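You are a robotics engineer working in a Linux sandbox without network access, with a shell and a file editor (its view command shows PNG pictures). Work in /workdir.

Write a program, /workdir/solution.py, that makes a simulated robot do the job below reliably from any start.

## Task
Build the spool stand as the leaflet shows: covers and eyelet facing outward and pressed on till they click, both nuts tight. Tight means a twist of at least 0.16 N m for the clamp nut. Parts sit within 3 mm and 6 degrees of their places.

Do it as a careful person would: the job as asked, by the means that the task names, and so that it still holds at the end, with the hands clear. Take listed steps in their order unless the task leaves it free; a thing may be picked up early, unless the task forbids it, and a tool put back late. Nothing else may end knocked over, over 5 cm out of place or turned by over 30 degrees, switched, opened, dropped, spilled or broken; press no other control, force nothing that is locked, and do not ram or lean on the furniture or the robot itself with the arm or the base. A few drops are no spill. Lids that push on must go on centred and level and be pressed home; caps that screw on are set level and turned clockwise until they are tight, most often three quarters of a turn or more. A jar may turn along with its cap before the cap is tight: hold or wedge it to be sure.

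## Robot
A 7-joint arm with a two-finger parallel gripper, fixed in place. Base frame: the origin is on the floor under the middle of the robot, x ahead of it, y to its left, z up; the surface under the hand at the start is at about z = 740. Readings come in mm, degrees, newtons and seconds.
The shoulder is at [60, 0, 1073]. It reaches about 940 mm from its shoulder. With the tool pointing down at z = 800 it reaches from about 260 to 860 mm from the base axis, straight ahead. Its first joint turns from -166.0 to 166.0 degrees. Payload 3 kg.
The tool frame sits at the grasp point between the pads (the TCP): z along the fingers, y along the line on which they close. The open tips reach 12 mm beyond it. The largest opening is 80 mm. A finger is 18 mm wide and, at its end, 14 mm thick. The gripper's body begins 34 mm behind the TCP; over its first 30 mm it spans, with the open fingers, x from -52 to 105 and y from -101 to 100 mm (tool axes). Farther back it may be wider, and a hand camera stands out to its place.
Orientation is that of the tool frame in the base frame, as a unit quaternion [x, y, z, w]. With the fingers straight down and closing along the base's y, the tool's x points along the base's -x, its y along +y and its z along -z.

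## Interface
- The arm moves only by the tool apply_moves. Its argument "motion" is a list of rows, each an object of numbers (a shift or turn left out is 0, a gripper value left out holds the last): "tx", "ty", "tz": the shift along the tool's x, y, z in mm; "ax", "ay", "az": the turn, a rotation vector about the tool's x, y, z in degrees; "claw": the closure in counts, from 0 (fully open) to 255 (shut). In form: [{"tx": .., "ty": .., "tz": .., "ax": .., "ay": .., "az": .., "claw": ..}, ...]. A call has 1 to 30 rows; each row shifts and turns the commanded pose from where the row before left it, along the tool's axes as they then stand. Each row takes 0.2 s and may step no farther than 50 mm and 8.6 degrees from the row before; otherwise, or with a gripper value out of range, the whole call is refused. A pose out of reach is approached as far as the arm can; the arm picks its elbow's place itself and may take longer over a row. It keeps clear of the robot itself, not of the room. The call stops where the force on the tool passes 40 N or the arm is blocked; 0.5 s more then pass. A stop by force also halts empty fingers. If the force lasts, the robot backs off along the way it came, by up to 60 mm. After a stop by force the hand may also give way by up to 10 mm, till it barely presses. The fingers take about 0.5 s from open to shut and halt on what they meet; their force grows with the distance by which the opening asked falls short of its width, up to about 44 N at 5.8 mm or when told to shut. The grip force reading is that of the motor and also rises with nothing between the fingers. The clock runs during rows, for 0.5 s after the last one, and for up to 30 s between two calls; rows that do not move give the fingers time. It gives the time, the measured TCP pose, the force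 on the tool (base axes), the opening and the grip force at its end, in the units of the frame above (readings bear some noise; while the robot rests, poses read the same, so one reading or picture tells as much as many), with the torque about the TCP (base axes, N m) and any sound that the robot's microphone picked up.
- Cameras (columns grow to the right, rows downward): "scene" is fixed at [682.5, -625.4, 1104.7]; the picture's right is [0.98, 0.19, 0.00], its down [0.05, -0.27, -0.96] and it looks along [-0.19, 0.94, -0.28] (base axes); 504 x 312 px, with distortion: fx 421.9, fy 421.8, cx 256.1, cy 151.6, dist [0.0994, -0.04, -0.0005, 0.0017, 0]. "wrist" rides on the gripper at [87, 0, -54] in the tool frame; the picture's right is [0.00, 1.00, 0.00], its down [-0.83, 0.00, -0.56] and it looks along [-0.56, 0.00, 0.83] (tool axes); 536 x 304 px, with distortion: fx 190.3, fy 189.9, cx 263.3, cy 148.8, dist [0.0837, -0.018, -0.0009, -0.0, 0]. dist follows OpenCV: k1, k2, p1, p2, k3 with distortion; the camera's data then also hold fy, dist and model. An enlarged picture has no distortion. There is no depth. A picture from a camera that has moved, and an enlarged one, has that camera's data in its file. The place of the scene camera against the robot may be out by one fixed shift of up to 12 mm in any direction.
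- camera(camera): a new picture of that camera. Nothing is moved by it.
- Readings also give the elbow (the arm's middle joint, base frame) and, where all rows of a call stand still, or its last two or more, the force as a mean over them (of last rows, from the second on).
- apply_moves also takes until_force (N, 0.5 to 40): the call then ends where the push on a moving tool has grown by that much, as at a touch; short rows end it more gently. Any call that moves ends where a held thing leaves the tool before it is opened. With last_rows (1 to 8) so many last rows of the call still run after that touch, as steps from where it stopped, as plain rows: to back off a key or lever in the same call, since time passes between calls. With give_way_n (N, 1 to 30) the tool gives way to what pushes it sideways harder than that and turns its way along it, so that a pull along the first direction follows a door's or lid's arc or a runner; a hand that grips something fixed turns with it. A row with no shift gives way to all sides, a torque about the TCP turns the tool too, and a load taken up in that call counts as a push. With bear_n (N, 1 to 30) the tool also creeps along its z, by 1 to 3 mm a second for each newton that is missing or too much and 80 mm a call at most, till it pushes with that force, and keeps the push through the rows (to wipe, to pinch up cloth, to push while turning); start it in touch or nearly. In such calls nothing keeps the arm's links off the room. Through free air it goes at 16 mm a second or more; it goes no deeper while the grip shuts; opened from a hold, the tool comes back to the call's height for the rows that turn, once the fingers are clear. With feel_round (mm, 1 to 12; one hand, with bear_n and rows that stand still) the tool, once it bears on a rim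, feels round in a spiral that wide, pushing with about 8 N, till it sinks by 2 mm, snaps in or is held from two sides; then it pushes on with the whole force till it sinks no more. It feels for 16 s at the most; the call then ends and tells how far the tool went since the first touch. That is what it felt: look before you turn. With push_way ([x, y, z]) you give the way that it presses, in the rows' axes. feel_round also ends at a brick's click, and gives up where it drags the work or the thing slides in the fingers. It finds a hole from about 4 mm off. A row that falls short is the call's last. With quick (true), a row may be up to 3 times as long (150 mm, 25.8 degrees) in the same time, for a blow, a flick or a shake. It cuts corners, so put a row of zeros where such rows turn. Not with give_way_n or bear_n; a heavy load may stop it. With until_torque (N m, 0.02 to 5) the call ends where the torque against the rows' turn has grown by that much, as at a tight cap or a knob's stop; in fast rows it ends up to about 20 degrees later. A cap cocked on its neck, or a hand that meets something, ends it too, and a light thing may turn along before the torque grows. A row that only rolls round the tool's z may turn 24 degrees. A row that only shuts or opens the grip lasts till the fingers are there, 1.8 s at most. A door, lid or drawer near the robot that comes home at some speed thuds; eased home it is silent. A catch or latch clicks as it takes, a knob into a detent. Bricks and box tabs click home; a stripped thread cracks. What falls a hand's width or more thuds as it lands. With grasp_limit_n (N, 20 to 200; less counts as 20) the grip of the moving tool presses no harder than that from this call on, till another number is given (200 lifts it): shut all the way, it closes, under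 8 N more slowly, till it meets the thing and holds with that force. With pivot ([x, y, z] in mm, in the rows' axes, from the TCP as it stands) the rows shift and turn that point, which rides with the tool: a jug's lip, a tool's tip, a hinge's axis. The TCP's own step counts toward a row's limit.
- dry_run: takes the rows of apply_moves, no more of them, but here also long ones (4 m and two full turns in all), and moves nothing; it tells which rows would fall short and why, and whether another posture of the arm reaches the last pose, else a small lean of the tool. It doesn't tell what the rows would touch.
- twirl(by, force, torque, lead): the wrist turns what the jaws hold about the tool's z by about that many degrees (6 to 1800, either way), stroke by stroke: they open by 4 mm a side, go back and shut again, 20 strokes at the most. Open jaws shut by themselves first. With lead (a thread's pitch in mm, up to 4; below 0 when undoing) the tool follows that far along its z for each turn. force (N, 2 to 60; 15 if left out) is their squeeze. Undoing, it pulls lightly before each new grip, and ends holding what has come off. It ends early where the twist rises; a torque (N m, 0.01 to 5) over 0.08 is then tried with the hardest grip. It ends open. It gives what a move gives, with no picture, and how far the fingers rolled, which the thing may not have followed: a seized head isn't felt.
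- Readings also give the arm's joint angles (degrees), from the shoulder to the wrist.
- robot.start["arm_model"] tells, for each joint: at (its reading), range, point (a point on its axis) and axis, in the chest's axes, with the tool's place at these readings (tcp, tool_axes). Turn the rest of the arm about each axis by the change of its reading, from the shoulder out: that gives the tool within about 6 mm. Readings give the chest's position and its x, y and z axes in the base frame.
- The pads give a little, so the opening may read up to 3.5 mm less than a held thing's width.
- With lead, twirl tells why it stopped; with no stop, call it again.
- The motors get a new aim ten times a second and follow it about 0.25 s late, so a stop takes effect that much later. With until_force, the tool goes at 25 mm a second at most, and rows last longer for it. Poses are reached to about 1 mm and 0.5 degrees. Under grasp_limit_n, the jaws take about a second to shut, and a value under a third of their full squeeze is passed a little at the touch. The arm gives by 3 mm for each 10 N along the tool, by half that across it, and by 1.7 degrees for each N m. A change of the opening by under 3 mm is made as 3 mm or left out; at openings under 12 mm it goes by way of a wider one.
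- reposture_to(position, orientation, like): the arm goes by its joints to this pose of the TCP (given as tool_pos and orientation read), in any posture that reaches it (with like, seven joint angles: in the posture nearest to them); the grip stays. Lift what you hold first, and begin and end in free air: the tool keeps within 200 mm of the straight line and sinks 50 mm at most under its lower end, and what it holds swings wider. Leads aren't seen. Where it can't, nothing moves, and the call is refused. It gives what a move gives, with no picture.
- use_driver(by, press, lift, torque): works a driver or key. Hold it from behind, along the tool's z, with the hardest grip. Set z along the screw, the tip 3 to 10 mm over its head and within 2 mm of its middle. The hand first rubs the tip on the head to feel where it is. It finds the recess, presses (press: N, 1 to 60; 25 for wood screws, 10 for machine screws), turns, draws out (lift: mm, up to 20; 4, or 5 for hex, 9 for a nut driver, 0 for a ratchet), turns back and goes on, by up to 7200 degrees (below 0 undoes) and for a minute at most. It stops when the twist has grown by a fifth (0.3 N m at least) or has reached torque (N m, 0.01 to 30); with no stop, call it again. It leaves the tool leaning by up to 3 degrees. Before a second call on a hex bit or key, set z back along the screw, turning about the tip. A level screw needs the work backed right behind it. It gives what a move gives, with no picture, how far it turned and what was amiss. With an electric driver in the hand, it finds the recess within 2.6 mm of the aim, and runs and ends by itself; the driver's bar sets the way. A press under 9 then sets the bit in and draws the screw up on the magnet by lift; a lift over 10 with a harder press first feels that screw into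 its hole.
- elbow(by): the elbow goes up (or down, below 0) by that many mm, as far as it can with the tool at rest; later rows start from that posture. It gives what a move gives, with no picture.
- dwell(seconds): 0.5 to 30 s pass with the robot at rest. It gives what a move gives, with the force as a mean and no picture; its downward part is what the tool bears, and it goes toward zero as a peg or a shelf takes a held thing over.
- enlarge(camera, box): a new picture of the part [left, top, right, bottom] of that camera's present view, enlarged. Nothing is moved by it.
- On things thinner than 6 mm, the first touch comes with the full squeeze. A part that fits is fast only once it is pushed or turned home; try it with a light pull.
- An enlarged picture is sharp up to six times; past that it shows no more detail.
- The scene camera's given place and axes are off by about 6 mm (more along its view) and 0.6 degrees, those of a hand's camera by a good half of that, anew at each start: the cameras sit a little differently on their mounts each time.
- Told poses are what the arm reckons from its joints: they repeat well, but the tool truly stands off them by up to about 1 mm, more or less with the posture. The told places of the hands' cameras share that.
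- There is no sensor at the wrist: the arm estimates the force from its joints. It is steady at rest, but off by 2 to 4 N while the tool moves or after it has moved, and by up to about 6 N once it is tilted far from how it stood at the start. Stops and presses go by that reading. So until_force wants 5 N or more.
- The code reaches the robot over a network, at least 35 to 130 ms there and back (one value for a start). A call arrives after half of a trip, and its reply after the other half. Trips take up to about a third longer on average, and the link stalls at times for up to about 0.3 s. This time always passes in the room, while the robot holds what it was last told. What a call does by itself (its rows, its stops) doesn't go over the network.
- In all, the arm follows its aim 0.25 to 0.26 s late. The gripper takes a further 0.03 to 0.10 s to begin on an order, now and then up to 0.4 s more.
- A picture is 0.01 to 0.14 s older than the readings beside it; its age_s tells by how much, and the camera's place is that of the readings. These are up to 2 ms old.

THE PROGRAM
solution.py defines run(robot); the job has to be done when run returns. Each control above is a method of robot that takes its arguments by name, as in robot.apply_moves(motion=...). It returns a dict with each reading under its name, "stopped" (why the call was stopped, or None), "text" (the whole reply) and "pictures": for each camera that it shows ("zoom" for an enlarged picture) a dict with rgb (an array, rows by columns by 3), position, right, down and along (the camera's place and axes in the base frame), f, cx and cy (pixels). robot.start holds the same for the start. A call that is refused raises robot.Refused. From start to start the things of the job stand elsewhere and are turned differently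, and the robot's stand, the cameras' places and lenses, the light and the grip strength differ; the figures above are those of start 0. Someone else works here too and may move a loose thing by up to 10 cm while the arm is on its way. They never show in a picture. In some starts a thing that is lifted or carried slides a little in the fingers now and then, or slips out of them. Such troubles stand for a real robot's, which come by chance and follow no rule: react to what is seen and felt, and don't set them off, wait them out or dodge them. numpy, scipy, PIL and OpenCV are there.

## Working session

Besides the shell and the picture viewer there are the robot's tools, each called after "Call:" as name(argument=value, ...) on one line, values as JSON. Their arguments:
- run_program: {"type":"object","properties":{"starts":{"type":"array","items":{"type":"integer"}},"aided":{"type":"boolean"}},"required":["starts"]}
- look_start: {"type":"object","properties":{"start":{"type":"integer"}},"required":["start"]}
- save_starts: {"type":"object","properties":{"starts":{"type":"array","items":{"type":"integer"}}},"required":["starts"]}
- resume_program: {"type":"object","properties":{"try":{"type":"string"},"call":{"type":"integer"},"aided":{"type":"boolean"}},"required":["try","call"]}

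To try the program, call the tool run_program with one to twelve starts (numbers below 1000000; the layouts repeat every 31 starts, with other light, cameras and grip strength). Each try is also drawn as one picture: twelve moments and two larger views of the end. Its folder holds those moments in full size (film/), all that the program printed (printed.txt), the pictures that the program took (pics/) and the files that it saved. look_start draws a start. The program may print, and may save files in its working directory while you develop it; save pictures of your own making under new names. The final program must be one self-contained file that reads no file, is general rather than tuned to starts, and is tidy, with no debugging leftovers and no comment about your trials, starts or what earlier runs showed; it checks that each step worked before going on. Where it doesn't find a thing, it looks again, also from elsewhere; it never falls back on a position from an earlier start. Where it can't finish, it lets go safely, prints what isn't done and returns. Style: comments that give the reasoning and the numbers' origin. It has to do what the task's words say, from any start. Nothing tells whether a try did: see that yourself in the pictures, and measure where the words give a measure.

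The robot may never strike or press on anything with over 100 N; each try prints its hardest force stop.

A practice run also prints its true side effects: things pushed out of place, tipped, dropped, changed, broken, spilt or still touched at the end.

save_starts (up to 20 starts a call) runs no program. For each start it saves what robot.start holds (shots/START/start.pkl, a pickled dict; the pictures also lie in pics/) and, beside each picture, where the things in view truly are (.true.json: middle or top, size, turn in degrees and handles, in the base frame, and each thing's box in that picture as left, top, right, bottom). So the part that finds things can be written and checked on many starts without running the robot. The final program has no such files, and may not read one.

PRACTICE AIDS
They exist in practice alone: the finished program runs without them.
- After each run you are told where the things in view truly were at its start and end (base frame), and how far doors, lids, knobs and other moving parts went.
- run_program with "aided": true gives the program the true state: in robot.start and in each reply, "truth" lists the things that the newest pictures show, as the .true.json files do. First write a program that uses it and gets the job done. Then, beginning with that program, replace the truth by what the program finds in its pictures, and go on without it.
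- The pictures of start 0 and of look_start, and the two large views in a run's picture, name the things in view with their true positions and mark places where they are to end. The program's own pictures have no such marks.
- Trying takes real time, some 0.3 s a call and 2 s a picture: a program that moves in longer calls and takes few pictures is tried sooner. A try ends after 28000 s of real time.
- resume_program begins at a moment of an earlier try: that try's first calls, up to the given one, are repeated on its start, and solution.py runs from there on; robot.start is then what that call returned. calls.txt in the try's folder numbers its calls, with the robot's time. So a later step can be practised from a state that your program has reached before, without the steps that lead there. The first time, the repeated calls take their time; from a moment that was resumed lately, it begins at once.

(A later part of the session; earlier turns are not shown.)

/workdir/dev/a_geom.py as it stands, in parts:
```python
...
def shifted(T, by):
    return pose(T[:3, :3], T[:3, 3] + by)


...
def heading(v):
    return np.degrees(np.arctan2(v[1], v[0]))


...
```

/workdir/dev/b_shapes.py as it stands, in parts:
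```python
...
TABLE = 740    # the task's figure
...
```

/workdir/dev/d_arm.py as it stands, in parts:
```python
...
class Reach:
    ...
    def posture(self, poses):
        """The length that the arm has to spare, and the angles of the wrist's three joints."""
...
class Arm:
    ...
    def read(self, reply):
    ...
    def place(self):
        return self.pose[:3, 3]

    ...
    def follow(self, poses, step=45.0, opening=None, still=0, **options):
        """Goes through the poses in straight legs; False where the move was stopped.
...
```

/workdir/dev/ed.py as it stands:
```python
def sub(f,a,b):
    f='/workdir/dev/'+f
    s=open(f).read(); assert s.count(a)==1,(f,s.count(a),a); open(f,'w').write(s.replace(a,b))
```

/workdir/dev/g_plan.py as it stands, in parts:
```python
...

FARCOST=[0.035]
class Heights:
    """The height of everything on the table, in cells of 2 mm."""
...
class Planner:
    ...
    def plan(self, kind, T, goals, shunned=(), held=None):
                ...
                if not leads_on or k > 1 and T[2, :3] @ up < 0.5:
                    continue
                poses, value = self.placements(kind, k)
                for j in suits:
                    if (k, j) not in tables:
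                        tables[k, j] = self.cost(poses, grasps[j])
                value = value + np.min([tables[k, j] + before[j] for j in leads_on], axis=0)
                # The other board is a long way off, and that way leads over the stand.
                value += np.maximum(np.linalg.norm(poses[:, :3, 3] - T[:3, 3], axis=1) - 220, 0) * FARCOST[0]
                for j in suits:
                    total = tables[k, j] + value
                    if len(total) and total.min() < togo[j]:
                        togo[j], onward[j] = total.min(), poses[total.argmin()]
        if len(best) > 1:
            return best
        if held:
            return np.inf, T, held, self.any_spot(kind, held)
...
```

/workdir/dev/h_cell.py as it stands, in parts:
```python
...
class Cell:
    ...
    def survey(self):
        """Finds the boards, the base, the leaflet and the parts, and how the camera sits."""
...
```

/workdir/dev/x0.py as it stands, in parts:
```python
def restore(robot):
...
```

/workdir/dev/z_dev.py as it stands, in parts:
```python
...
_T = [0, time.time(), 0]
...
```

```bash
cd /workdir/dev; cat j_job.py; cat k_run.py; cat build.py; cat mk.py; cat e5.py; cat cfg.py
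```

```text
from i_hand import *  # build:drop


# ---------------------------------------------------------------- the leaflet's steps

PLAY = 2.5    # degrees by which a rail or the guide can tip either way in its socket


class Seat:
    """A place in the stand.

    host: the seat of the part that carries it, or None on the base. local: the part's pose there.
    way, depth: the direction in the part's frame along which it goes in, and how far.
    short: how far before the seat it halts under a light push. finish: what then makes it fast.
    """

    def __init__(self, kind, host, local, way, depth, short=0.0, finish=None):
        self.kind = next(k for k in KINDS if k.name == kind)
        self.host, self.local, self.way, self.depth = host, local, way, depth
        self.short, self.finish = short, finish
        self.part, self.done, self.misses = None, False, 0


class Builder(Hand):
    def __init__(self, robot):
        super().__init__(robot)
        sides = (1, -1)
        rails = [Seat("rail", None, pose(axes(y=Z, z=s * X), (s * 21.4, 0, PLATE)), -Y, 12)
                 for s in sides]
        # The pads are wider than a bearing and meet the rail just before it does.
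        bearings = [Seat("bearing", rail, pose(p=(s * PIN_X, PIN_Y, 5.15)), -Z, 12.85, 1.5)
                    for rail in rails for s in sides]
        # A cover is squeezed near its middle, where the rail is thick enough to back it.
        press_cover = functools.partial(self.squeeze, point=(15, 27, 9.3), thick=18.5)
        covers = [Seat("cover", rail, pose(p=(0, 12.4, 13.25)), -Z, 4.75, 1.5, press_cover)
                  for rail in rails]
        bar = Seat("bar", None, pose(p=SHOULDER * Z), -Z, STUD_TOP - SHOULDER)
        # The thread takes when a nut is 6 mm above the bar.
        nuts = [Seat("nut", None, pose(p=(s * POST_X, 0, SHOULDER + 8)), -Z, 12, 6, self.tighten)
                for s in sides]
        guide = Seat("guide", None, pose(axes(y=Z, z=-Y), (0, SOCKET_Y + 5, PLATE)), -Y, 12)
        press_eyelet = functools.partial(self.squeeze, point=(0, 48, 9.2), thick=19)
        eyelet = Seat("eyelet", guide, pose(p=(0, 45, 2.9)), -Z, 7.1, 1.5, press_eyelet)
        self.seats = rails + bearings + covers + [bar] + nuts + [guide, eyelet]
        self.leeway = 40    # mm that the base may be slid, well within the 5 cm that the task allows

    def build(self):
        """Fills the seats in the leaflet's order, going back to any that a part has left."""
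        setbacks = collections.Counter()
        while seat := next((s for s in self.seats if not s.done), None):
            step = seat if self.surveyed else "survey"
            try:
                if step is seat:
                    MARK(self, seat)  # build:dev
                    self.fill(seat)
                else:
                    self.survey()
            except (Setback, self.robot.Refused) as setback:
                LOG('SETBACK', setback)  # build:dev
                setbacks[step] += 1
                if setbacks[step] == (10 if step is seat else 3):
                    raise
                with contextlib.suppress(Setback, self.robot.Refused):
                    self.recover()

    def withdraw(self):
        """Sets down whatever is still held, and lifts the hand clear."""
        def set_down():
            if self.held:
                self.put_away()

        def last_resort():
            if self.held:
                self.arm.nudge((TABLE - self.arm.place[2]) * Z, step=5, until_force=6)
                self.let_go()

        def lift():
            self.arm.nudge(max(0, TABLE + 160 - self.arm.place[2]) * Z, step=20)

        self.bumped = False
        for step in (self.recover, set_down, self.get_out, last_resort, lift):
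            with contextlib.suppress(Setback, self.robot.Refused):
                step()

    def fill(self, seat):
        if not self.held and not any(s.part for s in self.seats):
            self.draw_base_near()
        if seat.part is None:
            if seat.kind.name == "cover" and not self.held:
                # Once the cover has clicked on there is no getting at the bearings.
                self.confirm([s for s in self.seats if s.host is seat.host and s.done])
            self.insert(seat)
        if seat.finish:
            seat.finish(seat)
        self.confirm([seat])
        seat.done = True

    def draw_base_near(self):
        """Slides the base by its near post, if the arm could hardly reach over the far one."""
        arm = self.arm
        posts = np.array([self.base @ pose(DOWN, (s * POST_X, 0, 26)) for s in (1, -1)])
        spare = arm.reach.posture(posts)[0]
        if spare.min() > 25 or self.leeway < 5:
            return
        way = level(arm.reach.shoulder - posts[spare.argmin(), :3, 3])
        tools = np.array([posts[spare.argmax()] @ pose(turn(Z, a)) for a in (0, 180)])
        hold = inverse(self.base) @ tools[self.planner().hand_cost(tools).argmin()]
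        self.travel(shifted(self.base @ hold, 55 * Z), 24)
        self.locate_base(self.base[:3, 3])
        self.approach(self.base @ hold, -Z, (24, 0))
        arm.jaws(0)
        before = arm.place
        # It slides at about 8 N.
        arm.nudge(way * min(self.leeway, 38 - spare.min()), step=4, until_force=25)
        self.leeway -= np.linalg.norm(arm.place - before)
        self.place_base(shifted(self.base, (arm.place - before) * (1, 1, 0)))
        arm.jaws(24)
        self.way_out = [arm.place + 50 * Z]
        self.get_out()
        self.find_base_again()

    # ---- where things belong

    def home(self, seat, lean=0.0):
        """The part's pose in its seat, with the rail or guide that carries it leaning inward."""
        return (self.leaning(seat.host, lean) if seat.host else self.base) @ seat.local

    def leaning(self, seat, lean):
        """A rail or guide tipped inward in its socket, about the middle of its foot."""
        T = seat.part.pose
        return turned(T, turn(-T[:3, 0], lean - np.degrees(np.arcsin(T[2, 2]))), apply(T, 5 * Y))

    def locate_host(self, seat):
        """Looks at the base, and at the rail or guide, which have play in their sockets."""
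        view = self.locate_base(self.home(seat)[:3, 3])
        if seat.host:
            part = seat.host.part
            T, quality = best_fit(part.shape, [self.leaning(seat.host, a) for a in (-PLAY, 0, PLAY)],
                                  [view], (0.4, 0.15, 0.7, 1.5, 0.5, 0.3), (1.5, 1, 0.7, 0.5),
                                  self.screens(part), part.pose[:3, :3])
            LOG('  host', round(quality, 2), (apply(inverse(part.pose) @ T, seat.local[:3, 3]) - seat.local[:3, 3]).round(2), rotation_vector((inverse(self.home(seat.host)) @ T)[:3, :3]).round(1))  # build:dev
            SHOW('host', view, [(part.shape, T), (BASE, self.base)], self.screens(part))  # build:dev
            KEEP('host', view, kind=part.kind.name, T=T, base=self.base, tool=self.arm.pose, opening=self.arm.opening)  # build:dev
            if quality < 0.3:
                seat.host.done = False
                raise Setback(f"the {part.kind.name} isn't in its place")
            part.pose, part.seat = T, inverse(self.base) @ T
        return view

    def confirm(self, seats):
        """Looks whether these parts, all on one side, are in their seats; in doubt, from elsewhere."""
        if self.held:
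            self.put_away()
        middle = np.mean([apply(self.home(s), s.kind.shape.middle) for s in seats], axis=0)
        # An end of the bar or a nut shows from any side, the others best from outside.
        faced = seats[0].kind.built_up is Y
        out = self.home(seats[0])[:3, 2] if faced else -middle
        asides = np.arange(-80, 81, 20) if faced else np.arange(-180, 180, 20)
        tools = np.array([pose(upright(heading(-out) + a), (*middle[:2], TABLE + 100)) for a in asides])
        cost = (self.planner().hand_cost(tools) + faced * (asides / 50) ** 2
                + [swing(T, self.arm.pose) / 200 for T in tools])
        for _ in range(2):
            self.travel(tools[cost.argmin()], 80)
            cost += 20 * (abs(wrap(asides - asides[cost.argmin()])) < 40)
            self.locate_host(seats[0])
            # A bearing that is still on its pin gets pushed home by the cover.
            astray = {seat: off for seat in seats
                      if (off := self.sight(seat)) > (7 if seat.kind.name == "bearing" else 2.5)}
            if not (seats := list(astray)):
                return
        for seat, off in astray.items():
            seat.done = False
            if np.isinf(off) or not seat.finish:
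                self.vacate(seat)
        raise Setback(f"the {seats[0].kind.name} isn't in its seat")

    def sight(self, seat):
        """How far a part is seen to be from its seat; infinite if it isn't seen at all."""
        part, shape = seat.part, seat.kind.shape
        home = seat.host.part.pose @ seat.local if seat.host else self.home(seat)
        way = home[:3, :3] @ seat.way
        view = self.close_up(apply(home, shape.hull), 10)
        fits = [fit(shape, shifted(home, -out * way), [view], (0.5, 0.5, 0.5, 1.5, 1, 1),
                    (1.5, 1, 0.7, 0.5), self.screens(part), home[:3, :3])
                for out in np.arange(0, seat.depth, 2)]
        offs = [np.linalg.norm(apply(T, shape.middle) - apply(home, shape.middle)) for T, _ in fits]
        # The arm has felt it go in, so a place farther out has to fit clearly better.
        best = np.argmax([quality - 0.12 * (off > 2.5) for (_, quality), off in zip(fits, offs)])
        T, quality = fits[best]
        LOG('  confirm', seat.kind.name, round(quality, 2), (apply(inverse(home) @ T, shape.middle) - shape.middle).round(1), rotation_vector((inverse(home) @ T)[:3, :3]).round(1))  # build:dev
        SHOW('confirm', view, [(shape, T)], self.screens(part))  # build:dev
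        KEEP('confirm', view, kind=part.kind.name, T=T, home=home, tool=self.arm.pose, opening=self.arm.opening)  # build:dev
        # A rail is dark, and so are its shadows, which leaves few of its edges to be found.
        if quality < (0.3 if shape is RAIL else 0.4):
            return np.inf
        part.pose, part.seat = T, inverse(self.base) @ T
        return offs[best]

    def vacate(self, seat):
        for other in self.seats:
            if other.part and other.host is seat:
                self.vacate(other)
        self.forget(seat.part)
        seat.part, seat.done = None, False

    # ---- building in

    def insert(self, seat):
        """Fetches a part, slides it in as far as it goes under a light push, and lets go."""
        arm, kind = self.arm, seat.kind
        spins = [pose(turn(Z, a)) for a in range(0, 360, 15 if kind.name == "nut" else 360)]
        goals = self.home(seat) @ np.array(spins)
        part = self.fetch(kind, goals)
        spin = spins[self.planner(part).hand_cost(goals @ self.grasp.tool, 2).argmin()]
        way = self.home(seat)[:3, :3] @ seat.way
        self.travel(shifted(self.home(seat) @ spin @ self.grasp.tool, 42 * Z - (seat.depth + 4) * way))
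        self.inspect()
        if not self.grasp.final:
            raise Setback(f"the {kind.name} has slid in the fingers")
        self.locate_host(seat)
        # A rail tips a little before its socket holds it, so its parts come at that lean.
        home = self.home(seat, 0 if kind.name == "eyelet" else PLAY)
        tool, way = home @ spin @ self.grasp.tool, home[:3, :3] @ seat.way
        self.approach(shifted(tool, -(seat.depth + 4) * way), -Z, (12, 3, 0))
        arm.settle(shifted(tool, -(seat.depth + 3) * way), 0.4)
        self.way_out.insert(0, arm.place)
        LOG('  before', ((arm.place - tool[:3, 3]) @ tool[:3, :3]).round(2), rotation_vector(arm.pose[:3, :3] @ tool[:3, :3].T).round(2), arm.joints)  # build:dev
        enter = self.plug_in if kind.name == "eyelet" else self.slide_on if seat.host else self.lower_in
        if not enter(seat, tool, way):
            seat.misses += 1
            # A second miss suggests that the part doesn't lie in the fingers as it seems to.
            self.grasp.known = seat.misses % 2 == 1
            raise Setback(f"the {kind.name} didn't go in")
        self.let_go()
        seat.part = part
        part.pose = shifted(self.home(seat), -seat.short * way)
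        part.seat = inverse(self.base) @ part.pose

    def lower_in(self, seat, tool, way):
        """Lowers the held part into a socket or over a stud; whether it got there."""
        left = self.creep(shifted(tool, 3 * way), way, 4, slack=3 + seat.short + 2) - 3
        LOG('  left', round(left, 2), round(self.push, 1))  # build:dev
        self.ease(way)
        return left < seat.short + 2.5

    def slide_on(self, seat, tool, way):
        """Slides the held part onto a rail; whether it got there.

        The rail leans away under the lightest push. It is let back upright before the fingers
        open, or it would spring back and throw the part off.
        """
        arm, height = self.arm, self.held.middle[2] - TABLE - PLATE - 5
        across = np.cross(way, Z)
        for aside in (0 * Z, -Z, Z, across, -across):
            aim = shifted(tool, 0.9 * aside)
            if aside.any():
                self.line_up(seat, aim, way)
            left = self.creep(shifted(aim, 1.5 * way), way, 3.5) - 1.5
            # What the tool has gone beyond the part's halt, the rail has leaned.
            felt = PLAY + np.degrees((seat.short - left) / height)
            seen, gap = self.gap(seat)
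            LOG('  left', round(left, 2), round(self.push, 1), 'felt', round(felt, 1), 'seen', round(seen, 1), 'gap', round(gap, 1))  # build:dev
            # A bearing that is more than half on stays there, and the cover takes it home.
            if gap < (4.5 if seat.kind.name == "bearing" else seat.short + 1.7):
                back = height * np.radians(np.clip(max(felt, seen) - 1, 0, 9))
                arm.settle(shifted(arm.pose, -back * way), 0.4)
                self.carry()
                LOG('  eased', np.round(self.gap(seat), 1), self.arm.force)  # build:dev
                return True
        return False

    def plug_in(self, seat, tool, way):
        """Slides the held eyelet into the guide as far as its catch; whether it got there.

        It fits so closely that the guide keeps whatever lean the eyelet has, and would throw it
        out on springing back. So it goes in level, and is let go with the guide drawn upright.
        """
        arm, height = self.arm, self.held.middle[2] - TABLE - PLATE - 5
        across = np.cross(way, Z)
        # Too high it merely lifts the guide a little, too low it jams, so the aim errs upward.
        for aside in (0 * Z, Z, -Z, across, -across):
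            aim = shifted(tool, 0.6 * Z + 0.8 * aside)
            self.line_up(seat, aim, way)
            left = self.creep(shifted(aim, (height * np.radians(PLAY) - 0.3) * way), way, 3)
            LOG('  left', round(left, 2), round(self.push, 1), aside.round(1))  # build:dev
            if left < seat.short:
                arm.settle(shifted(aim, -(seat.short + 0.2) * way - Z), 0.3)
                self.carry()
                # Squashed pads would flick it as they part, so the grip is slackened first.
                arm.send([{"claw": 255}] + [{"tz": 0}] * 4, grasp_limit_n=20)
                arm.send([{"claw": arm.counts(arm.opening + 3.2)}] + [{"tz": 0}] * 3)
                return True
        return False

    def line_up(self, seat, aim, way):
        """Draws the held part straight back out, and sets it before aim."""
        start = shifted(aim, -(seat.depth + 2) * way)
        self.arm.nudge((start[:3, 3] - self.arm.place) @ way * way, step=2)
        self.arm.settle(start, 0.4)

    def gap(self, seat):
        """How far the rail leans inward, and how far the held part is from home on it."""
        host = seat.host.part
        view = self.close_up(np.vstack([apply(p.pose, p.shape.hull) for p in (host, self.held)]))
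        starts = [self.leaning(seat.host, a) for a in range(-2, 15, 2)]
        T = best_fit(host.shape, starts, [view], (0.3, 0.15, 0.4, 1.2, 0.7, 0.3), (1, 0.7, 0.5),
                     self.screens(host), host.pose[:3, :3])[0]
        SHOW('gap', view, [(host.shape, T), (self.held.shape, self.held.pose)], self.screens(host))  # build:dev
        middle = apply(inverse(T @ seat.local), self.held.middle) - seat.kind.shape.middle
        return np.degrees(np.arcsin(T[2, 2])), middle[2]

    def squeeze(self, seat, point, thick):
        """Presses a push fit home between the jaws: the stand is too light to push against.

        point: the TCP in the frame of the rail or guide. thick: the two together, once home.
        """
        def tools():
            T = seat.host.part.pose
            # Where the leaflet is near, the hand has to lean away from it a little.
            return np.array([pose(turn(T[:3, 0], -lean) @ axes(y=s * level(T[:3, 2]), z=-Z), apply(T, point))
                             for lean in (0, 5, 10) for s in (1, -1)])

        arm = self.arm
        cost = self.planner().hand_cost(tools(), 1) + np.repeat((0, 5, 10), 2)
        if np.isinf(cost).all():
            raise Setback(f"no room to press the {seat.kind.name} on")
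        self.travel(shifted(tools()[cost.argmin()], 50 * Z), thick + 16)
        self.locate_host(seat)
        self.approach(tools()[cost.argmin()], -Z, (10, 0))
        clicks = arm.clicks
        for opening in (thick + 7, thick + 3.5, thick, 0):
            squeezed = arm.jaws(opening)
            LOG('  squeeze', opening, arm.opening, arm.reply['grasp_force'], arm.force, arm.clicks)  # build:dev
        for opening in (thick + 4, thick + 12):
            arm.jaws(opening)
        self.get_out()
        if squeezed < thick - 3:
            self.vacate(seat)
            raise Setback(f"the {seat.kind.name} has fallen off")
        # With no click, it must have clicked already: the catch holds it 1.4 mm farther out.
        if arm.clicks == clicks and squeezed > thick + 0.6:
            raise Setback(f"the {seat.kind.name} didn't click")

    def tighten(self, seat):
        """Screws a nut down till the twist has thrice risen to 0.2 N m, a quarter over what is asked.

        The reading is rough, so a last stroke follows in which the pads slip on the knurl under
        the hardest grip. That takes 0.2 to 0.3 N m, too little to harm the thread.
        """
        arm = self.arm
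        # The tips stay 5 mm over the bar, and so clear the cover's slope as they come round.
        place = self.home(seat)[:3, 3] + (TIP + 5) * Z
        tools = np.array([pose(upright(-yaw), place) for yaw in range(0, 360, 5)])
        tools = tools[np.argsort(arm.reach.posture(tools)[3])]
        free = ndimage.label(self.planner(seat.part).hand_cost(tools) < 14)[0]
        arc = tools[free == np.bincount(free, minlength=2)[1:].argmax() + 1][1:-1]
        # A twirl may swing either way from where it begins, so that is the middle of the free arc.
        stroke = min(5 * (len(arc) // 2), 150)
        if stroke < 30:
            raise Setback("no room to turn the nut")
        self.travel(shifted(arc[len(arc) // 2], 25 * Z), 30)
        self.locate_base(place)
        start = pose(arc[len(arc) // 2][:3, :3], self.home(seat)[:3, 3] + (TIP + 5) * Z)
        self.approach(start, -Z, (8, 0))
        stops = 0
        # The nut needs five and a half turns; after nine, only slipping pads can be the reason.
        for _ in range(9 * 360 // stroke):
            arm.settle(start, 0.5)
            if not 19 < arm.jaws(0) < 26:
                arm.jaws(32)
                self.vacate(seat)
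                raise Setback("the nut isn't on its stud")
            # Its own sideways pull has centred the fingers on the nut.
            start[:2, 3] += 0.5 * (arm.place - start[:3, 3])[:2]
            if stops == 3:
                break
            arm.read(self.robot.twirl(by=stroke, force=15, torque=0.2, lead=1))
            stops += "twist" in str(arm.reply["stopped"])
            LOG('  twirl', stroke, arm.reply.get('fingers rolled'), arm.reply.get('strokes'), stops, arm.opening, arm.force, arm.place, arm.joints)  # build:dev
            arm.jaws(31)
            self.move(arm.sweep(arm.pose, start))
        arm.jaws(0)
        arm.send([{"az": 6.0}] * (min(stroke, 60) // 6) + [{"tz": 0}] * 2)
        LOG('  slip', arm.torque, arm.reply['grasp_force'])  # build:dev
        arm.jaws(31)
        self.get_out()
from j_job import *  # build:drop


def run(robot):
    builder = Builder(robot)
    try:
        builder.build()
    except Exception as trouble:
        print(f"Giving up: {trouble}")
    builder.withdraw()
    left = [seat.kind.name for seat in builder.seats if not seat.done]
    print("Not built in: " + ", ".join(left) if left else "The spool stand is built.")
import sys,re
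final='--final' in sys.argv
files=[a for a in sys.argv[1:] if not a.startswith('--')]
core=['a_geom.py','b_shapes.py','c_view.py','d_arm.py','e_find.py','f_kinds.py','g_plan.py','h_cell.py','i_hand.py','j_job.py']
out=[]
for f in ([] if final else ['z_dev.py'])+core+files:
    s=open('/workdir/dev/'+f).read()
    s=''.join(l for l in s.splitlines(True) if '# build:drop' not in l and not (final and '# build:dev' in l))
    out.append(s.strip('\n')+'\n')
open('/workdir/solution.py','w').write('\n\n'.join(out))
compile(open('/workdir/solution.py').read(),'s','exec')
# mk.py LAST [run k]
import sys,base64,pickle,zlib,subprocess
last=int(sys.argv[1]); st=''
if len(sys.argv)>2:
    b=open(f'/workdir/runs/{sys.argv[2]}/state_{sys.argv[3]}.bin','rb').read(); st=base64.b64encode(b).decode()
    print('resume at call',pickle.loads(zlib.decompress(b))['call'])
open('/workdir/dev/cfg.py','w').write(f'LAST={last}\nSTATE={st!r}\n')
subprocess.run(['python3','/workdir/dev/build.py','cfg.py','x0.py','e5.py'])
def run(robot):
    import traceback
    robot,c=restore(robot)
    try:
        c.build()
        c.withdraw()
        LOG('DONE',round(time.time()-_T[1])); print('done')
    except Enough: pass
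    except Exception as e:
        LOG(traceback.format_exc()[-700:]); print('failed',repr(e),[s.done for s in c.seats].index(False))
LAST=13
STATE=''
```

```bash
cd /workdir/dev; cat z_dev.py x0.py ed.py; cat ../runs/041_start93/log.txt | head -40; grep -n "joint" ../runs/041_start93/trace.txt | head -3; head -c 3000 ../runs/041_start93/trace.txt; cat ../runs/041_start93/calls.txt | head -60
```

```text
import pickle, time, base64, zlib
import numpy as np
np.set_printoptions(suppress=True, linewidth=200)
_LOG = []
_T = [0, time.time(), 0]
def LOG(*a):
    s = ' '.join(str(x) for x in a).replace('array', '').replace('np.float64', '')
    s = ' '.join(s.split()).replace('([', '[').replace('])', ']').replace('[ ', '[').replace(' ]', ']').replace(' ,', ',').replace('-0.,', '0,').replace('-0. ', '0 ').replace('-0.]', '0]').replace('.,', ',').replace('. ', ' ').replace('.]', ']').replace(',', '')
    try:
        with open('log.txt', 'a') as f: f.write(f'{_T[0]:.0f} #{_T[2]} {s}\n')
    except OSError: pass
def NOTE(r):
    _T[0] = r['t']
    extra = {k: v for k, v in r.items() if k not in ('stopped', 'text', 't', 'tool_pos', 'orientation', 'ft_force', 'wrist_torque', 'opening', 'grasp_force', 'joint angles', 'elbow', 'chest position', 'chest axes', 'arm_model', 'pictures', 'truth', 'mean force', "joints allow a turn about the tool's z of")}
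    extra = {k: v for k, v in extra.items() if not k.startswith('stopped') and 'its own' not in k and 'so far' not in k}
    st = r['stopped']
    if st and 'by as much as was asked' in st: st = None
    if st or extra: LOG('   !', st, extra or '', r['ft_force'])
class Counting:
    def __init__(s, robot): s.r = robot; s.start = robot.start; s.Refused = robot.Refused
    def __getattr__(s, n):
        f = getattr(s.r, n)
        def call(**k):
            _T[2] += 1
            r = f(**k)
            if n == 'enlarge' and r.get('truth'):
                L = [(t['name'].split()[-1], *(int(x) for x in t['centre']), int(t['yaw']), t['tilt']) for t in r['truth'] if 'yaw' in t and 'tilt' in t and 'centre' in t]
                with open('truth.txt', 'a') as o: o.write(f'{_T[2]} {L}\n')
            return r
        return call

def SHOW(tag, view, things, screens=()):
    import cv2
    im = (255 * (view.rgb / 255.) ** .6).astype(np.uint8)
    im = cv2.resize(im, None, fx=1.5, fy=1.5, interpolation=cv2.INTER_CUBIC)
    for k, (S, T) in enumerate(things):
        for p in view.visible_edges(S, T, screens)[1]:
            cv2.circle(im, tuple(np.round((p + .5) * 1.5 - .5).astype(int)), 1, [(255, 0, 0), (0, 255, 255), (255, 255, 0)][k % 3], -1)
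    cv2.imwrite(f'ov{_T[2]:04d}_{tag}.jpg', im[..., ::-1])
def KEEP(tag, view, **k):
    pic = dict(rgb=view.rgb, f=view.f, cx=view.centre[0], cy=view.centre[1], position=view.told[:3, 3], right=view.told[:3, 0], down=view.told[:3, 1], along=view.told[:3, 2])
    import cv2
    pic['rgb'] = cv2.imencode('.png', view.rgb)[1]
    with open('keep.pkl', 'ab') as f: pickle.dump(dict(tag=tag, call=_T[2], pic=pic, mount=np.linalg.inv(view.told) @ view.pose, **k), f)

def TRACE(*a):
    try:
        with open('trace.txt', 'a') as f: f.write(f'{_T[0]:.0f} #{_T[2]} ' + ' '.join(str(x) for x in a) + '\n')
    except OSError: pass
class Enough(Exception): pass
_START = [None]
def MARK(c, seat):
    k = c.seats.index(seat)
    if not c.held and not c.way_out:
        c.arm.send([{'tz': 0}])
        idx = {id(p): i for i, p in enumerate(c.parts)}
        S = dict(start=_START[0], mount=c.mount, grey=c.grey, boards=c.boards, base=c.base, leaflet=c.leaflet, parts=[(p.kind.name, p.pose, p.seat) for p in c.parts],
                 seats=[(idx.get(id(s.part)), s.done) for s in c.seats], last_seen={k.name: v for k, v in c.last_seen.items()}, fixed=c.fixed.z.astype(np.float16), rests=c.rests.z.astype(np.float16), camera=c.camera, lens=c.lens, frame=c.frame, call=_T[2])
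        open(f'state_{_T[2]}.bin', 'wb').write(zlib.compress(pickle.dumps(S)))
    LOG('STEP', k, seat.kind.name, round(time.time() - _T[1]))
    if k >= LAST: raise Enough
def restore(robot):
    robot=Counting(robot); KIND={k.name:k for k in KINDS}
    if not STATE:
        start={k:v for k,v in robot.start.items() if k not in ('pictures','truth')}
        start['pictures']={'wrist':{**robot.start['pictures']['wrist'],'rgb':robot.start['pictures']['wrist']['rgb']*0}}
        _START[0]=start
        return robot,Builder(robot)
    S=pickle.loads(zlib.decompress(base64.b64decode(STATE))); start=_START[0]=S['start']; _T[2]=S['call']
    robot.start={**start,**{k:v for k,v in robot.start.items() if k!='pictures'}}
    c=Builder(robot)
    for n in 'mount grey boards base leaflet camera lens frame'.split(): setattr(c,n,S[n])
    c.fixed=Heights(S['fixed'].astype(np.float32)); c.rests=Heights(S['rests'].astype(np.float32))
    for n,T,seat in S['parts']:
        c.parts.append(Part(KIND[n],T)); c.parts[-1].seat=seat
    if 'built' in S: S['seats']=[(i,True) for i in S['built'].values()]
    for s,(i,done) in zip(c.seats,S['seats']): s.part,s.done=None if i is None else c.parts[i],done
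    c.last_seen={KIND[k]:v for k,v in S.get('last_seen',{}).items()}
    c.surveyed=True
    return robot,c
def truth(robot,c,name,near=70):
    r=robot.enlarge(camera='wrist',box=[130,50,400,204])
    return [(t['centre'],t['yaw'],t['tilt']) for t in r.get('truth',[]) if name in t['name'] and np.linalg.norm(np.array(t['centre'])-c.arm.place)<near]
def sub(f,a,b):
    f='/workdir/dev/'+f
    s=open(f).read(); assert s.count(a)==1,(f,s.count(a),a); open(f,'w').write(s.replace(a,b))
11 #6 board [334 459 740] 0.82
11 #6 board [695 92 740] 0.71
11 #6 base 11.81481173277021 [519 288 740] 0.55
11 #6 leaflet [657 441 740] 0.86
32 #16 rough [(0.8) (0.81) (0.74) (0.74) (0.76)] [1.5 2.2 1.8 523.1 289.4]
32 #16 mount [2.54 0.64 1.56] [-0.47 -0.29 0.06] base [523.2 289.2 740] -54.9 [(0.78) (0.79) (0.68) (0.73) (0.69)]
32 #16 leaflet [659 443 740] 0.8
40 #17 ! None {'out of reach approached as far as the arm can': 'row 17 (row 17: joint 1 at its end (1 is at the shoulder); short by 8.0 mm and 4.0 degrees)'} [-1.0 0.7 -0.5]
41 #18 ! None {'out of reach approached as far as the arm can': 'row 1'} [0.1 0.9 -0.3]
41 #18 SETBACK the arm fell short
52 #24 board [334 459 740] 0.82
52 #24 board [695 92 740] 0.69
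52 #24 base 11.81481173277021 [520 288 740] 0.53
52 #24 leaflet [658 441 740] 0.87
72 #34 rough [(0.81) (0.8) (0.75) (0.74) (0.77)] [1.5 2.1 1.8 523.2 289.5]
72 #34 mount [2.44 0.66 1.64] [-0.44 -0.29 0.11] base [523.4 289.2 740] -54.9 [(0.77) (0.76) (0.7) (0.74) (0.74)]
72 #34 leaflet [659 443 740] 0.79
80 #35 ! None {'out of reach approached as far as the arm can': 'row 17 (row 17: joint 1 at its end (1 is at the shoulder); short by 8.0 mm and 4.0 degrees)'} [-2.7 0.3 -0.6]
81 #36 ! None {'out of reach approached as far as the arm can': 'row 1'} [-2.0 -0.2 -0.9]
81 #36 SETBACK the arm fell short
91 #42 board [334 459 740] 0.83
91 #42 board [695 92 740] 0.72
91 #42 base 11.81481173277021 [520 288 740] 0.53
91 #42 leaflet [658 441 740] 0.86
112 #52 rough [(0.82) (0.81) (0.76) (0.73) (0.76)] [1.4 2.3 1.9 523.1 289.5]
112 #52 mount [2.25 0.94 1.72] [-0.4 -0.26 0.11] base [523.3 289.3 740] -54.9 [(0.79) (0.78) (0.74) (0.73) (0.74)]
112 #52 leaflet [659 443 740] 0.8
120 #53 ! None {'out of reach approached as far as the arm can': 'row 17 (row 17: joint 1 at its end (1 is at the shoulder); short by 9.0 mm and 4.0 degrees)'} [-1.4 1.1 -0.3]
121 #54 ! None {'out of reach approached as far as the arm can': 'row 1'} [-1.4 1.0 -1.0]
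121 #54 SETBACK the arm fell short
121 #54 Traceback (most recent call last): File "solution.py" line 2467 in run c.build() ~~~~~~~^^ File "solution.py" line 2103 in build self.survey() ~~~~~~~~~~~^^ File "solution.py" line 1551 in survey fresh = self.glance(place 230 views) File "solution.py" line 1762 in glance if not self.look_down_on(place height): ~~~~~~~~~~~~~~~~~^^^^^^^^^^^^^^^ File "solution.py" line 1458 in look_down_on self.travel(T None if self.held else 80) ~~~~~~~~~~~^^^^^^^^^^^^^^^^^^^^^^^^^^^^^^ File "solution.py" line 1523 in travel raise Setback("the arm fell short") <run_path>.Setback: the arm fell short
1 5.5 s apply_moves
2 5.5 s enlarge
3 8.3 s apply_moves
4 8.5 s enlarge
5 11.3 s apply_moves
6 11.4 s enlarge
7 19.6 s apply_moves
8 19.6 s enlarge
9 23.1 s apply_moves
10 23.1 s enlarge
11 26.6 s apply_moves
12 26.7 s enlarge
13 30.1 s apply_moves
14 30.2 s enlarge
15 32.5 s apply_moves
16 32.5 s enlarge
17 40.2 s apply_moves
18 41.1 s elbow
19 45.6 s apply_moves
20 45.6 s enlarge
21 48.6 s apply_moves
22 48.7 s enlarge
23 51.5 s apply_moves
24 51.6 s enlarge
25 59.4 s apply_moves
26 59.4 s enlarge
27 62.9 s apply_moves
28 63.0 s enlarge
29 66.4 s apply_moves
30 66.5 s enlarge
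31 69.9 s apply_moves
32 70.0 s enlarge
33 72.2 s apply_moves
34 72.3 s enlarge
35 80.2 s apply_moves
36 81.1 s elbow
37 85.5 s apply_moves
38 85.6 s enlarge
39 88.4 s apply_moves
40 88.5 s enlarge
41 91.3 s apply_moves
42 91.4 s enlarge
43 99.3 s apply_moves
44 99.4 s enlarge
45 102.8 s apply_moves
46 102.9 s enlarge
47 106.3 s apply_moves
48 106.4 s enlarge
49 109.9 s apply_moves
50 110.0 s enlarge
51 112.2 s apply_moves
52 112.3 s enlarge
53 120.0 s apply_moves
54 120.9 s elbowgrep: ../runs/041_start93/trace.txt: No such file or directory
head: cannot open '../runs/041_start93/trace.txt' for reading: No such file or directory
```

```bash
cd /workdir/dev; cat > /tmp/e.py <<'E'
from ed import sub
sub('g_plan.py','FARCOST=[0.035]\n','')
sub('g_plan.py','* FARCOST[0]','* 0.035')
sub('z_dev.py',"    _T[0] = r['t']\n","    _T[0] = r['t']\n    with open('joints.txt', 'a') as f: f.write(f\"{_T[2]} {r['tool_pos']} {r['joint angles']} {r['elbow']}\\n\")\n")
E
PYTHONPATH=. python3 /tmp/e.py
cat > e10.py <<'E'
def run(robot):
    robot,c=restore(robot)
    print(robot.start['arm_model']['range'])
    try: c.survey()
    except Setback as e: print(e)
    a=c.arm
    print(a.place,a.joints)
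    T=shifted(a.pose,max(0,TABLE+260-a.place[2])*Z)
    a.follow([T]); print(a.place,a.joints)
    _,tw,bend,roll=a.reach.posture(T[None])
    like=[heading(a.place-a.reach.shoulder),0,0,a.joints[3],float(tw[0]),float(bend[0]),float(roll[0]+a.reach.roll_middle)]
    print(like)
    r=robot.reposture_to(position=T[:3,3].tolist(),orientation=Rotation.from_matrix(T[:3,:3]).as_quat().tolist(),like=[float(x) for x in like])
    print(r['text']); a.read(r)
E
python3 mk.py 13; python3 build.py cfg.py x0.py e10.py
```

```text
(no output)
```

Call:
run_program(starts=[93])

```text
start 93: the program ran to its end; ended at 46 s after 20 calls; force stops 0; side effects: none; picture: runs/042_start93/film.png
truly, at the start (base frame, mm): spool stand base middle [524.0, 289.0, 767.0], turned -55.0 degrees; roller rail middle [425.0, 604.0, 756.0], turned 61.0 degrees; roller bearing middle [363.0, 364.0, 755.0], turned -46.0 degrees; roller bearing middle [325.0, 404.0, 755.0], turned -46.0 degrees; roller rail middle [833.0, 216.0, 754.0], turned -130.0 degrees; roller bearing middle [598.0, 108.0, 755.0], turned -38.0 degrees; roller bearing middle [642.0, 74.0, 755.0], turned -38.0 degrees; clamp bar middle [631.0, 3.0, 758.0], turned -38.0 degrees; filament guide middle [251.0, 391.0, 753.0], turned 44.0 degrees; rail cover middle [351.0, 477.0, 760.0], turned -46.0 degrees; clamp nut middle [429.0, 408.0, 754.0], turned -157.0 degrees; rail cover middle [712.0, 108.0, 760.0], turned -38.0 degrees; clamp nut middle [770.0, 17.0, 754.0], turned 28.0 degrees; guide eyelet middle [283.0, 343.0, 756.0], turned 71.0 degrees; stand rail board middle [337.0, 463.0, 748.0], turned -46.0 degrees; teal t-shirt middle [176.0, 709.0, 784.0], its own corners (two of the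 hem, then the upper outer ends) [[248.0, 648.0, 743.0], [155.0, 703.0, 742.0], [324.0, 743.0, 752.0], [183.0, 618.0, 741.0]], the middle of its top edge [121.0, 810.0, 745.0], 12% lying open
truly, at the end (base frame, mm): spool stand base middle [524.0, 289.0, 767.0], turned -55.0 degrees; roller rail middle [425.0, 604.0, 756.0], turned 61.0 degrees; roller bearing middle [363.0, 364.0, 755.0], turned -46.0 degrees; roller bearing middle [325.0, 404.0, 755.0], turned -46.0 degrees; roller rail middle [833.0, 216.0, 754.0], turned -130.0 degrees; roller bearing middle [598.0, 108.0, 755.0], turned -38.0 degrees; roller bearing middle [642.0, 74.0, 755.0], turned -38.0 degrees; clamp bar middle [631.0, 3.0, 758.0], turned -38.0 degrees; filament guide middle [251.0, 391.0, 753.0], turned 44.0 degrees; rail cover middle [351.0, 477.0, 760.0], turned -46.0 degrees; clamp nut middle [429.0, 408.0, 754.0], turned -157.0 degrees; rail cover middle [712.0, 108.0, 760.0], turned -38.0 degrees; clamp nut middle [770.0, 17.0, 754.0], turned 28.0 degrees; guide eyelet middle [283.0, 343.0, 756.0], turned 71.0 degrees; stand rail board middle [337.0, 463.0, 748.0], turned -46.0 degrees; spool stand leaflet middle [720.0, 512.0, 873.0], turned -41.0 degrees
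[[-164.0, 164.0], [-99.0, 99.0], [-164.0, 164.0], [6.0, 174.0], [-164.0, 164.0], [-33.0, 179.0], [-209.0, 119.0]]
the arm fell short
[369.6 439.2 951.7] [163.7 -60.3 -92.8 114.3 -56.8  85.3   7.1]
[ 369.5  439.  1000.2] [162.5 -57.4 -88.4 112.1 -52.7  89.1   5.7]
[np.float64(54.81031791609459), 0, 0, np.float64(112.1), -0.7946634340980395, 66.39090756554165, -30.328286978447892]
t: 45.5
tool_pos: [369.9, 439.3, 999.8]
orientation: [-0.676, 0.73, -0.027, -0.095]
ft_force: [-1.6, 1.2, -0.7]
wrist_torque: [0.15, -0.25, 0.25]
opening: 80.0
grasp_force: 0.1
joint angles: [55.0, 8.8, 0.1, 116.2, -0.8, 66.3, -30.2]
elbow: [135.0, 106.2, 1373.0]
chest position: [0.0, 0.1, 1073.0]
chest axes: [[1.0, 0.0, 0.0], [0.0, 1.0, 0.0], [0.0, 0.0, 1.0]]
```

```bash
cd /workdir; cat runs/042_start93/joints.txt; grep -n "reposture" -r runs/042_start93/calls.txt
```

```text
0 [122.7, 377.3, 1008.3] [78.9, -24.3, 1.7, 153.5, 0.9, 50.8, 79.9] [47.0, -52.9, 1395.0]
1 [555.1, -130.0, 1034.5] [89.8, -20.5, -98.4, 116.2, -19.4, 76.1, 13.4] [141.0, -121.9, 1365.0]
3 [546.2, 165.1, 1035.4] [123.9, -20.7, -99.3, 115.6, -18.5, 76.4, 16.8] [196.9, -57.0, 1364.2]
5 [389.9, 415.6, 1034.8] [161.4, -25.5, -102.3, 111.8, -21.8, 78.1, 21.5] [230.0, 27.9, 1351.0]
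7 [472.8, 258.4, 865.8] [158.7, -17.6, -129.3, 139.2, -26.1, 31.9, 118.6] [219.0, 6.9, 1357.9]
9 [472.7, 258.5, 864.7] [142.4, -29.5, -113.7, 137.2, -45.5, 39.3, 51.7] [251.9, -52.9, 1332.0]
11 [472.3, 258.3, 864.2] [135.3, -42.8, -105.7, 135.2, -59.2, 49.8, -20.2] [280.2, -105.9, 1289.9]
13 [472.2, 258.5, 865.6] [131.7, -53.8, -100.9, 134.5, -68.5, 58.4, -95.5] [296.0, -142.9, 1247.0]
15 [473.2, 258.6, 865.0] [131.3, -57.5, -99.7, 133.9, -71.0, 61.8, -129.5] [301.8, -152.0, 1230.9]
17 [370.0, 439.6, 952.0] [163.6, -61.5, -92.1, 114.2, -57.9, 86.1, 7.4] [351.0, 0.0, 1220.9]
18 [369.6, 439.2, 951.7] [163.7, -60.3, -92.8, 114.3, -56.8, 85.3, 7.1] [348.1, 1.2, 1226.0]
19 [369.5, 439.0, 1000.2] [162.5, -57.4, -88.4, 112.1, -52.7, 89.1, 5.7] [338.1, -1.0, 1244.8]
20 [369.9, 439.3, 999.8] [55.0, 8.8, 0.1, 116.2, -0.8, 66.3, -30.2] [135.0, 106.2, 1373.0]
20:20 45.5 s reposture_to
```

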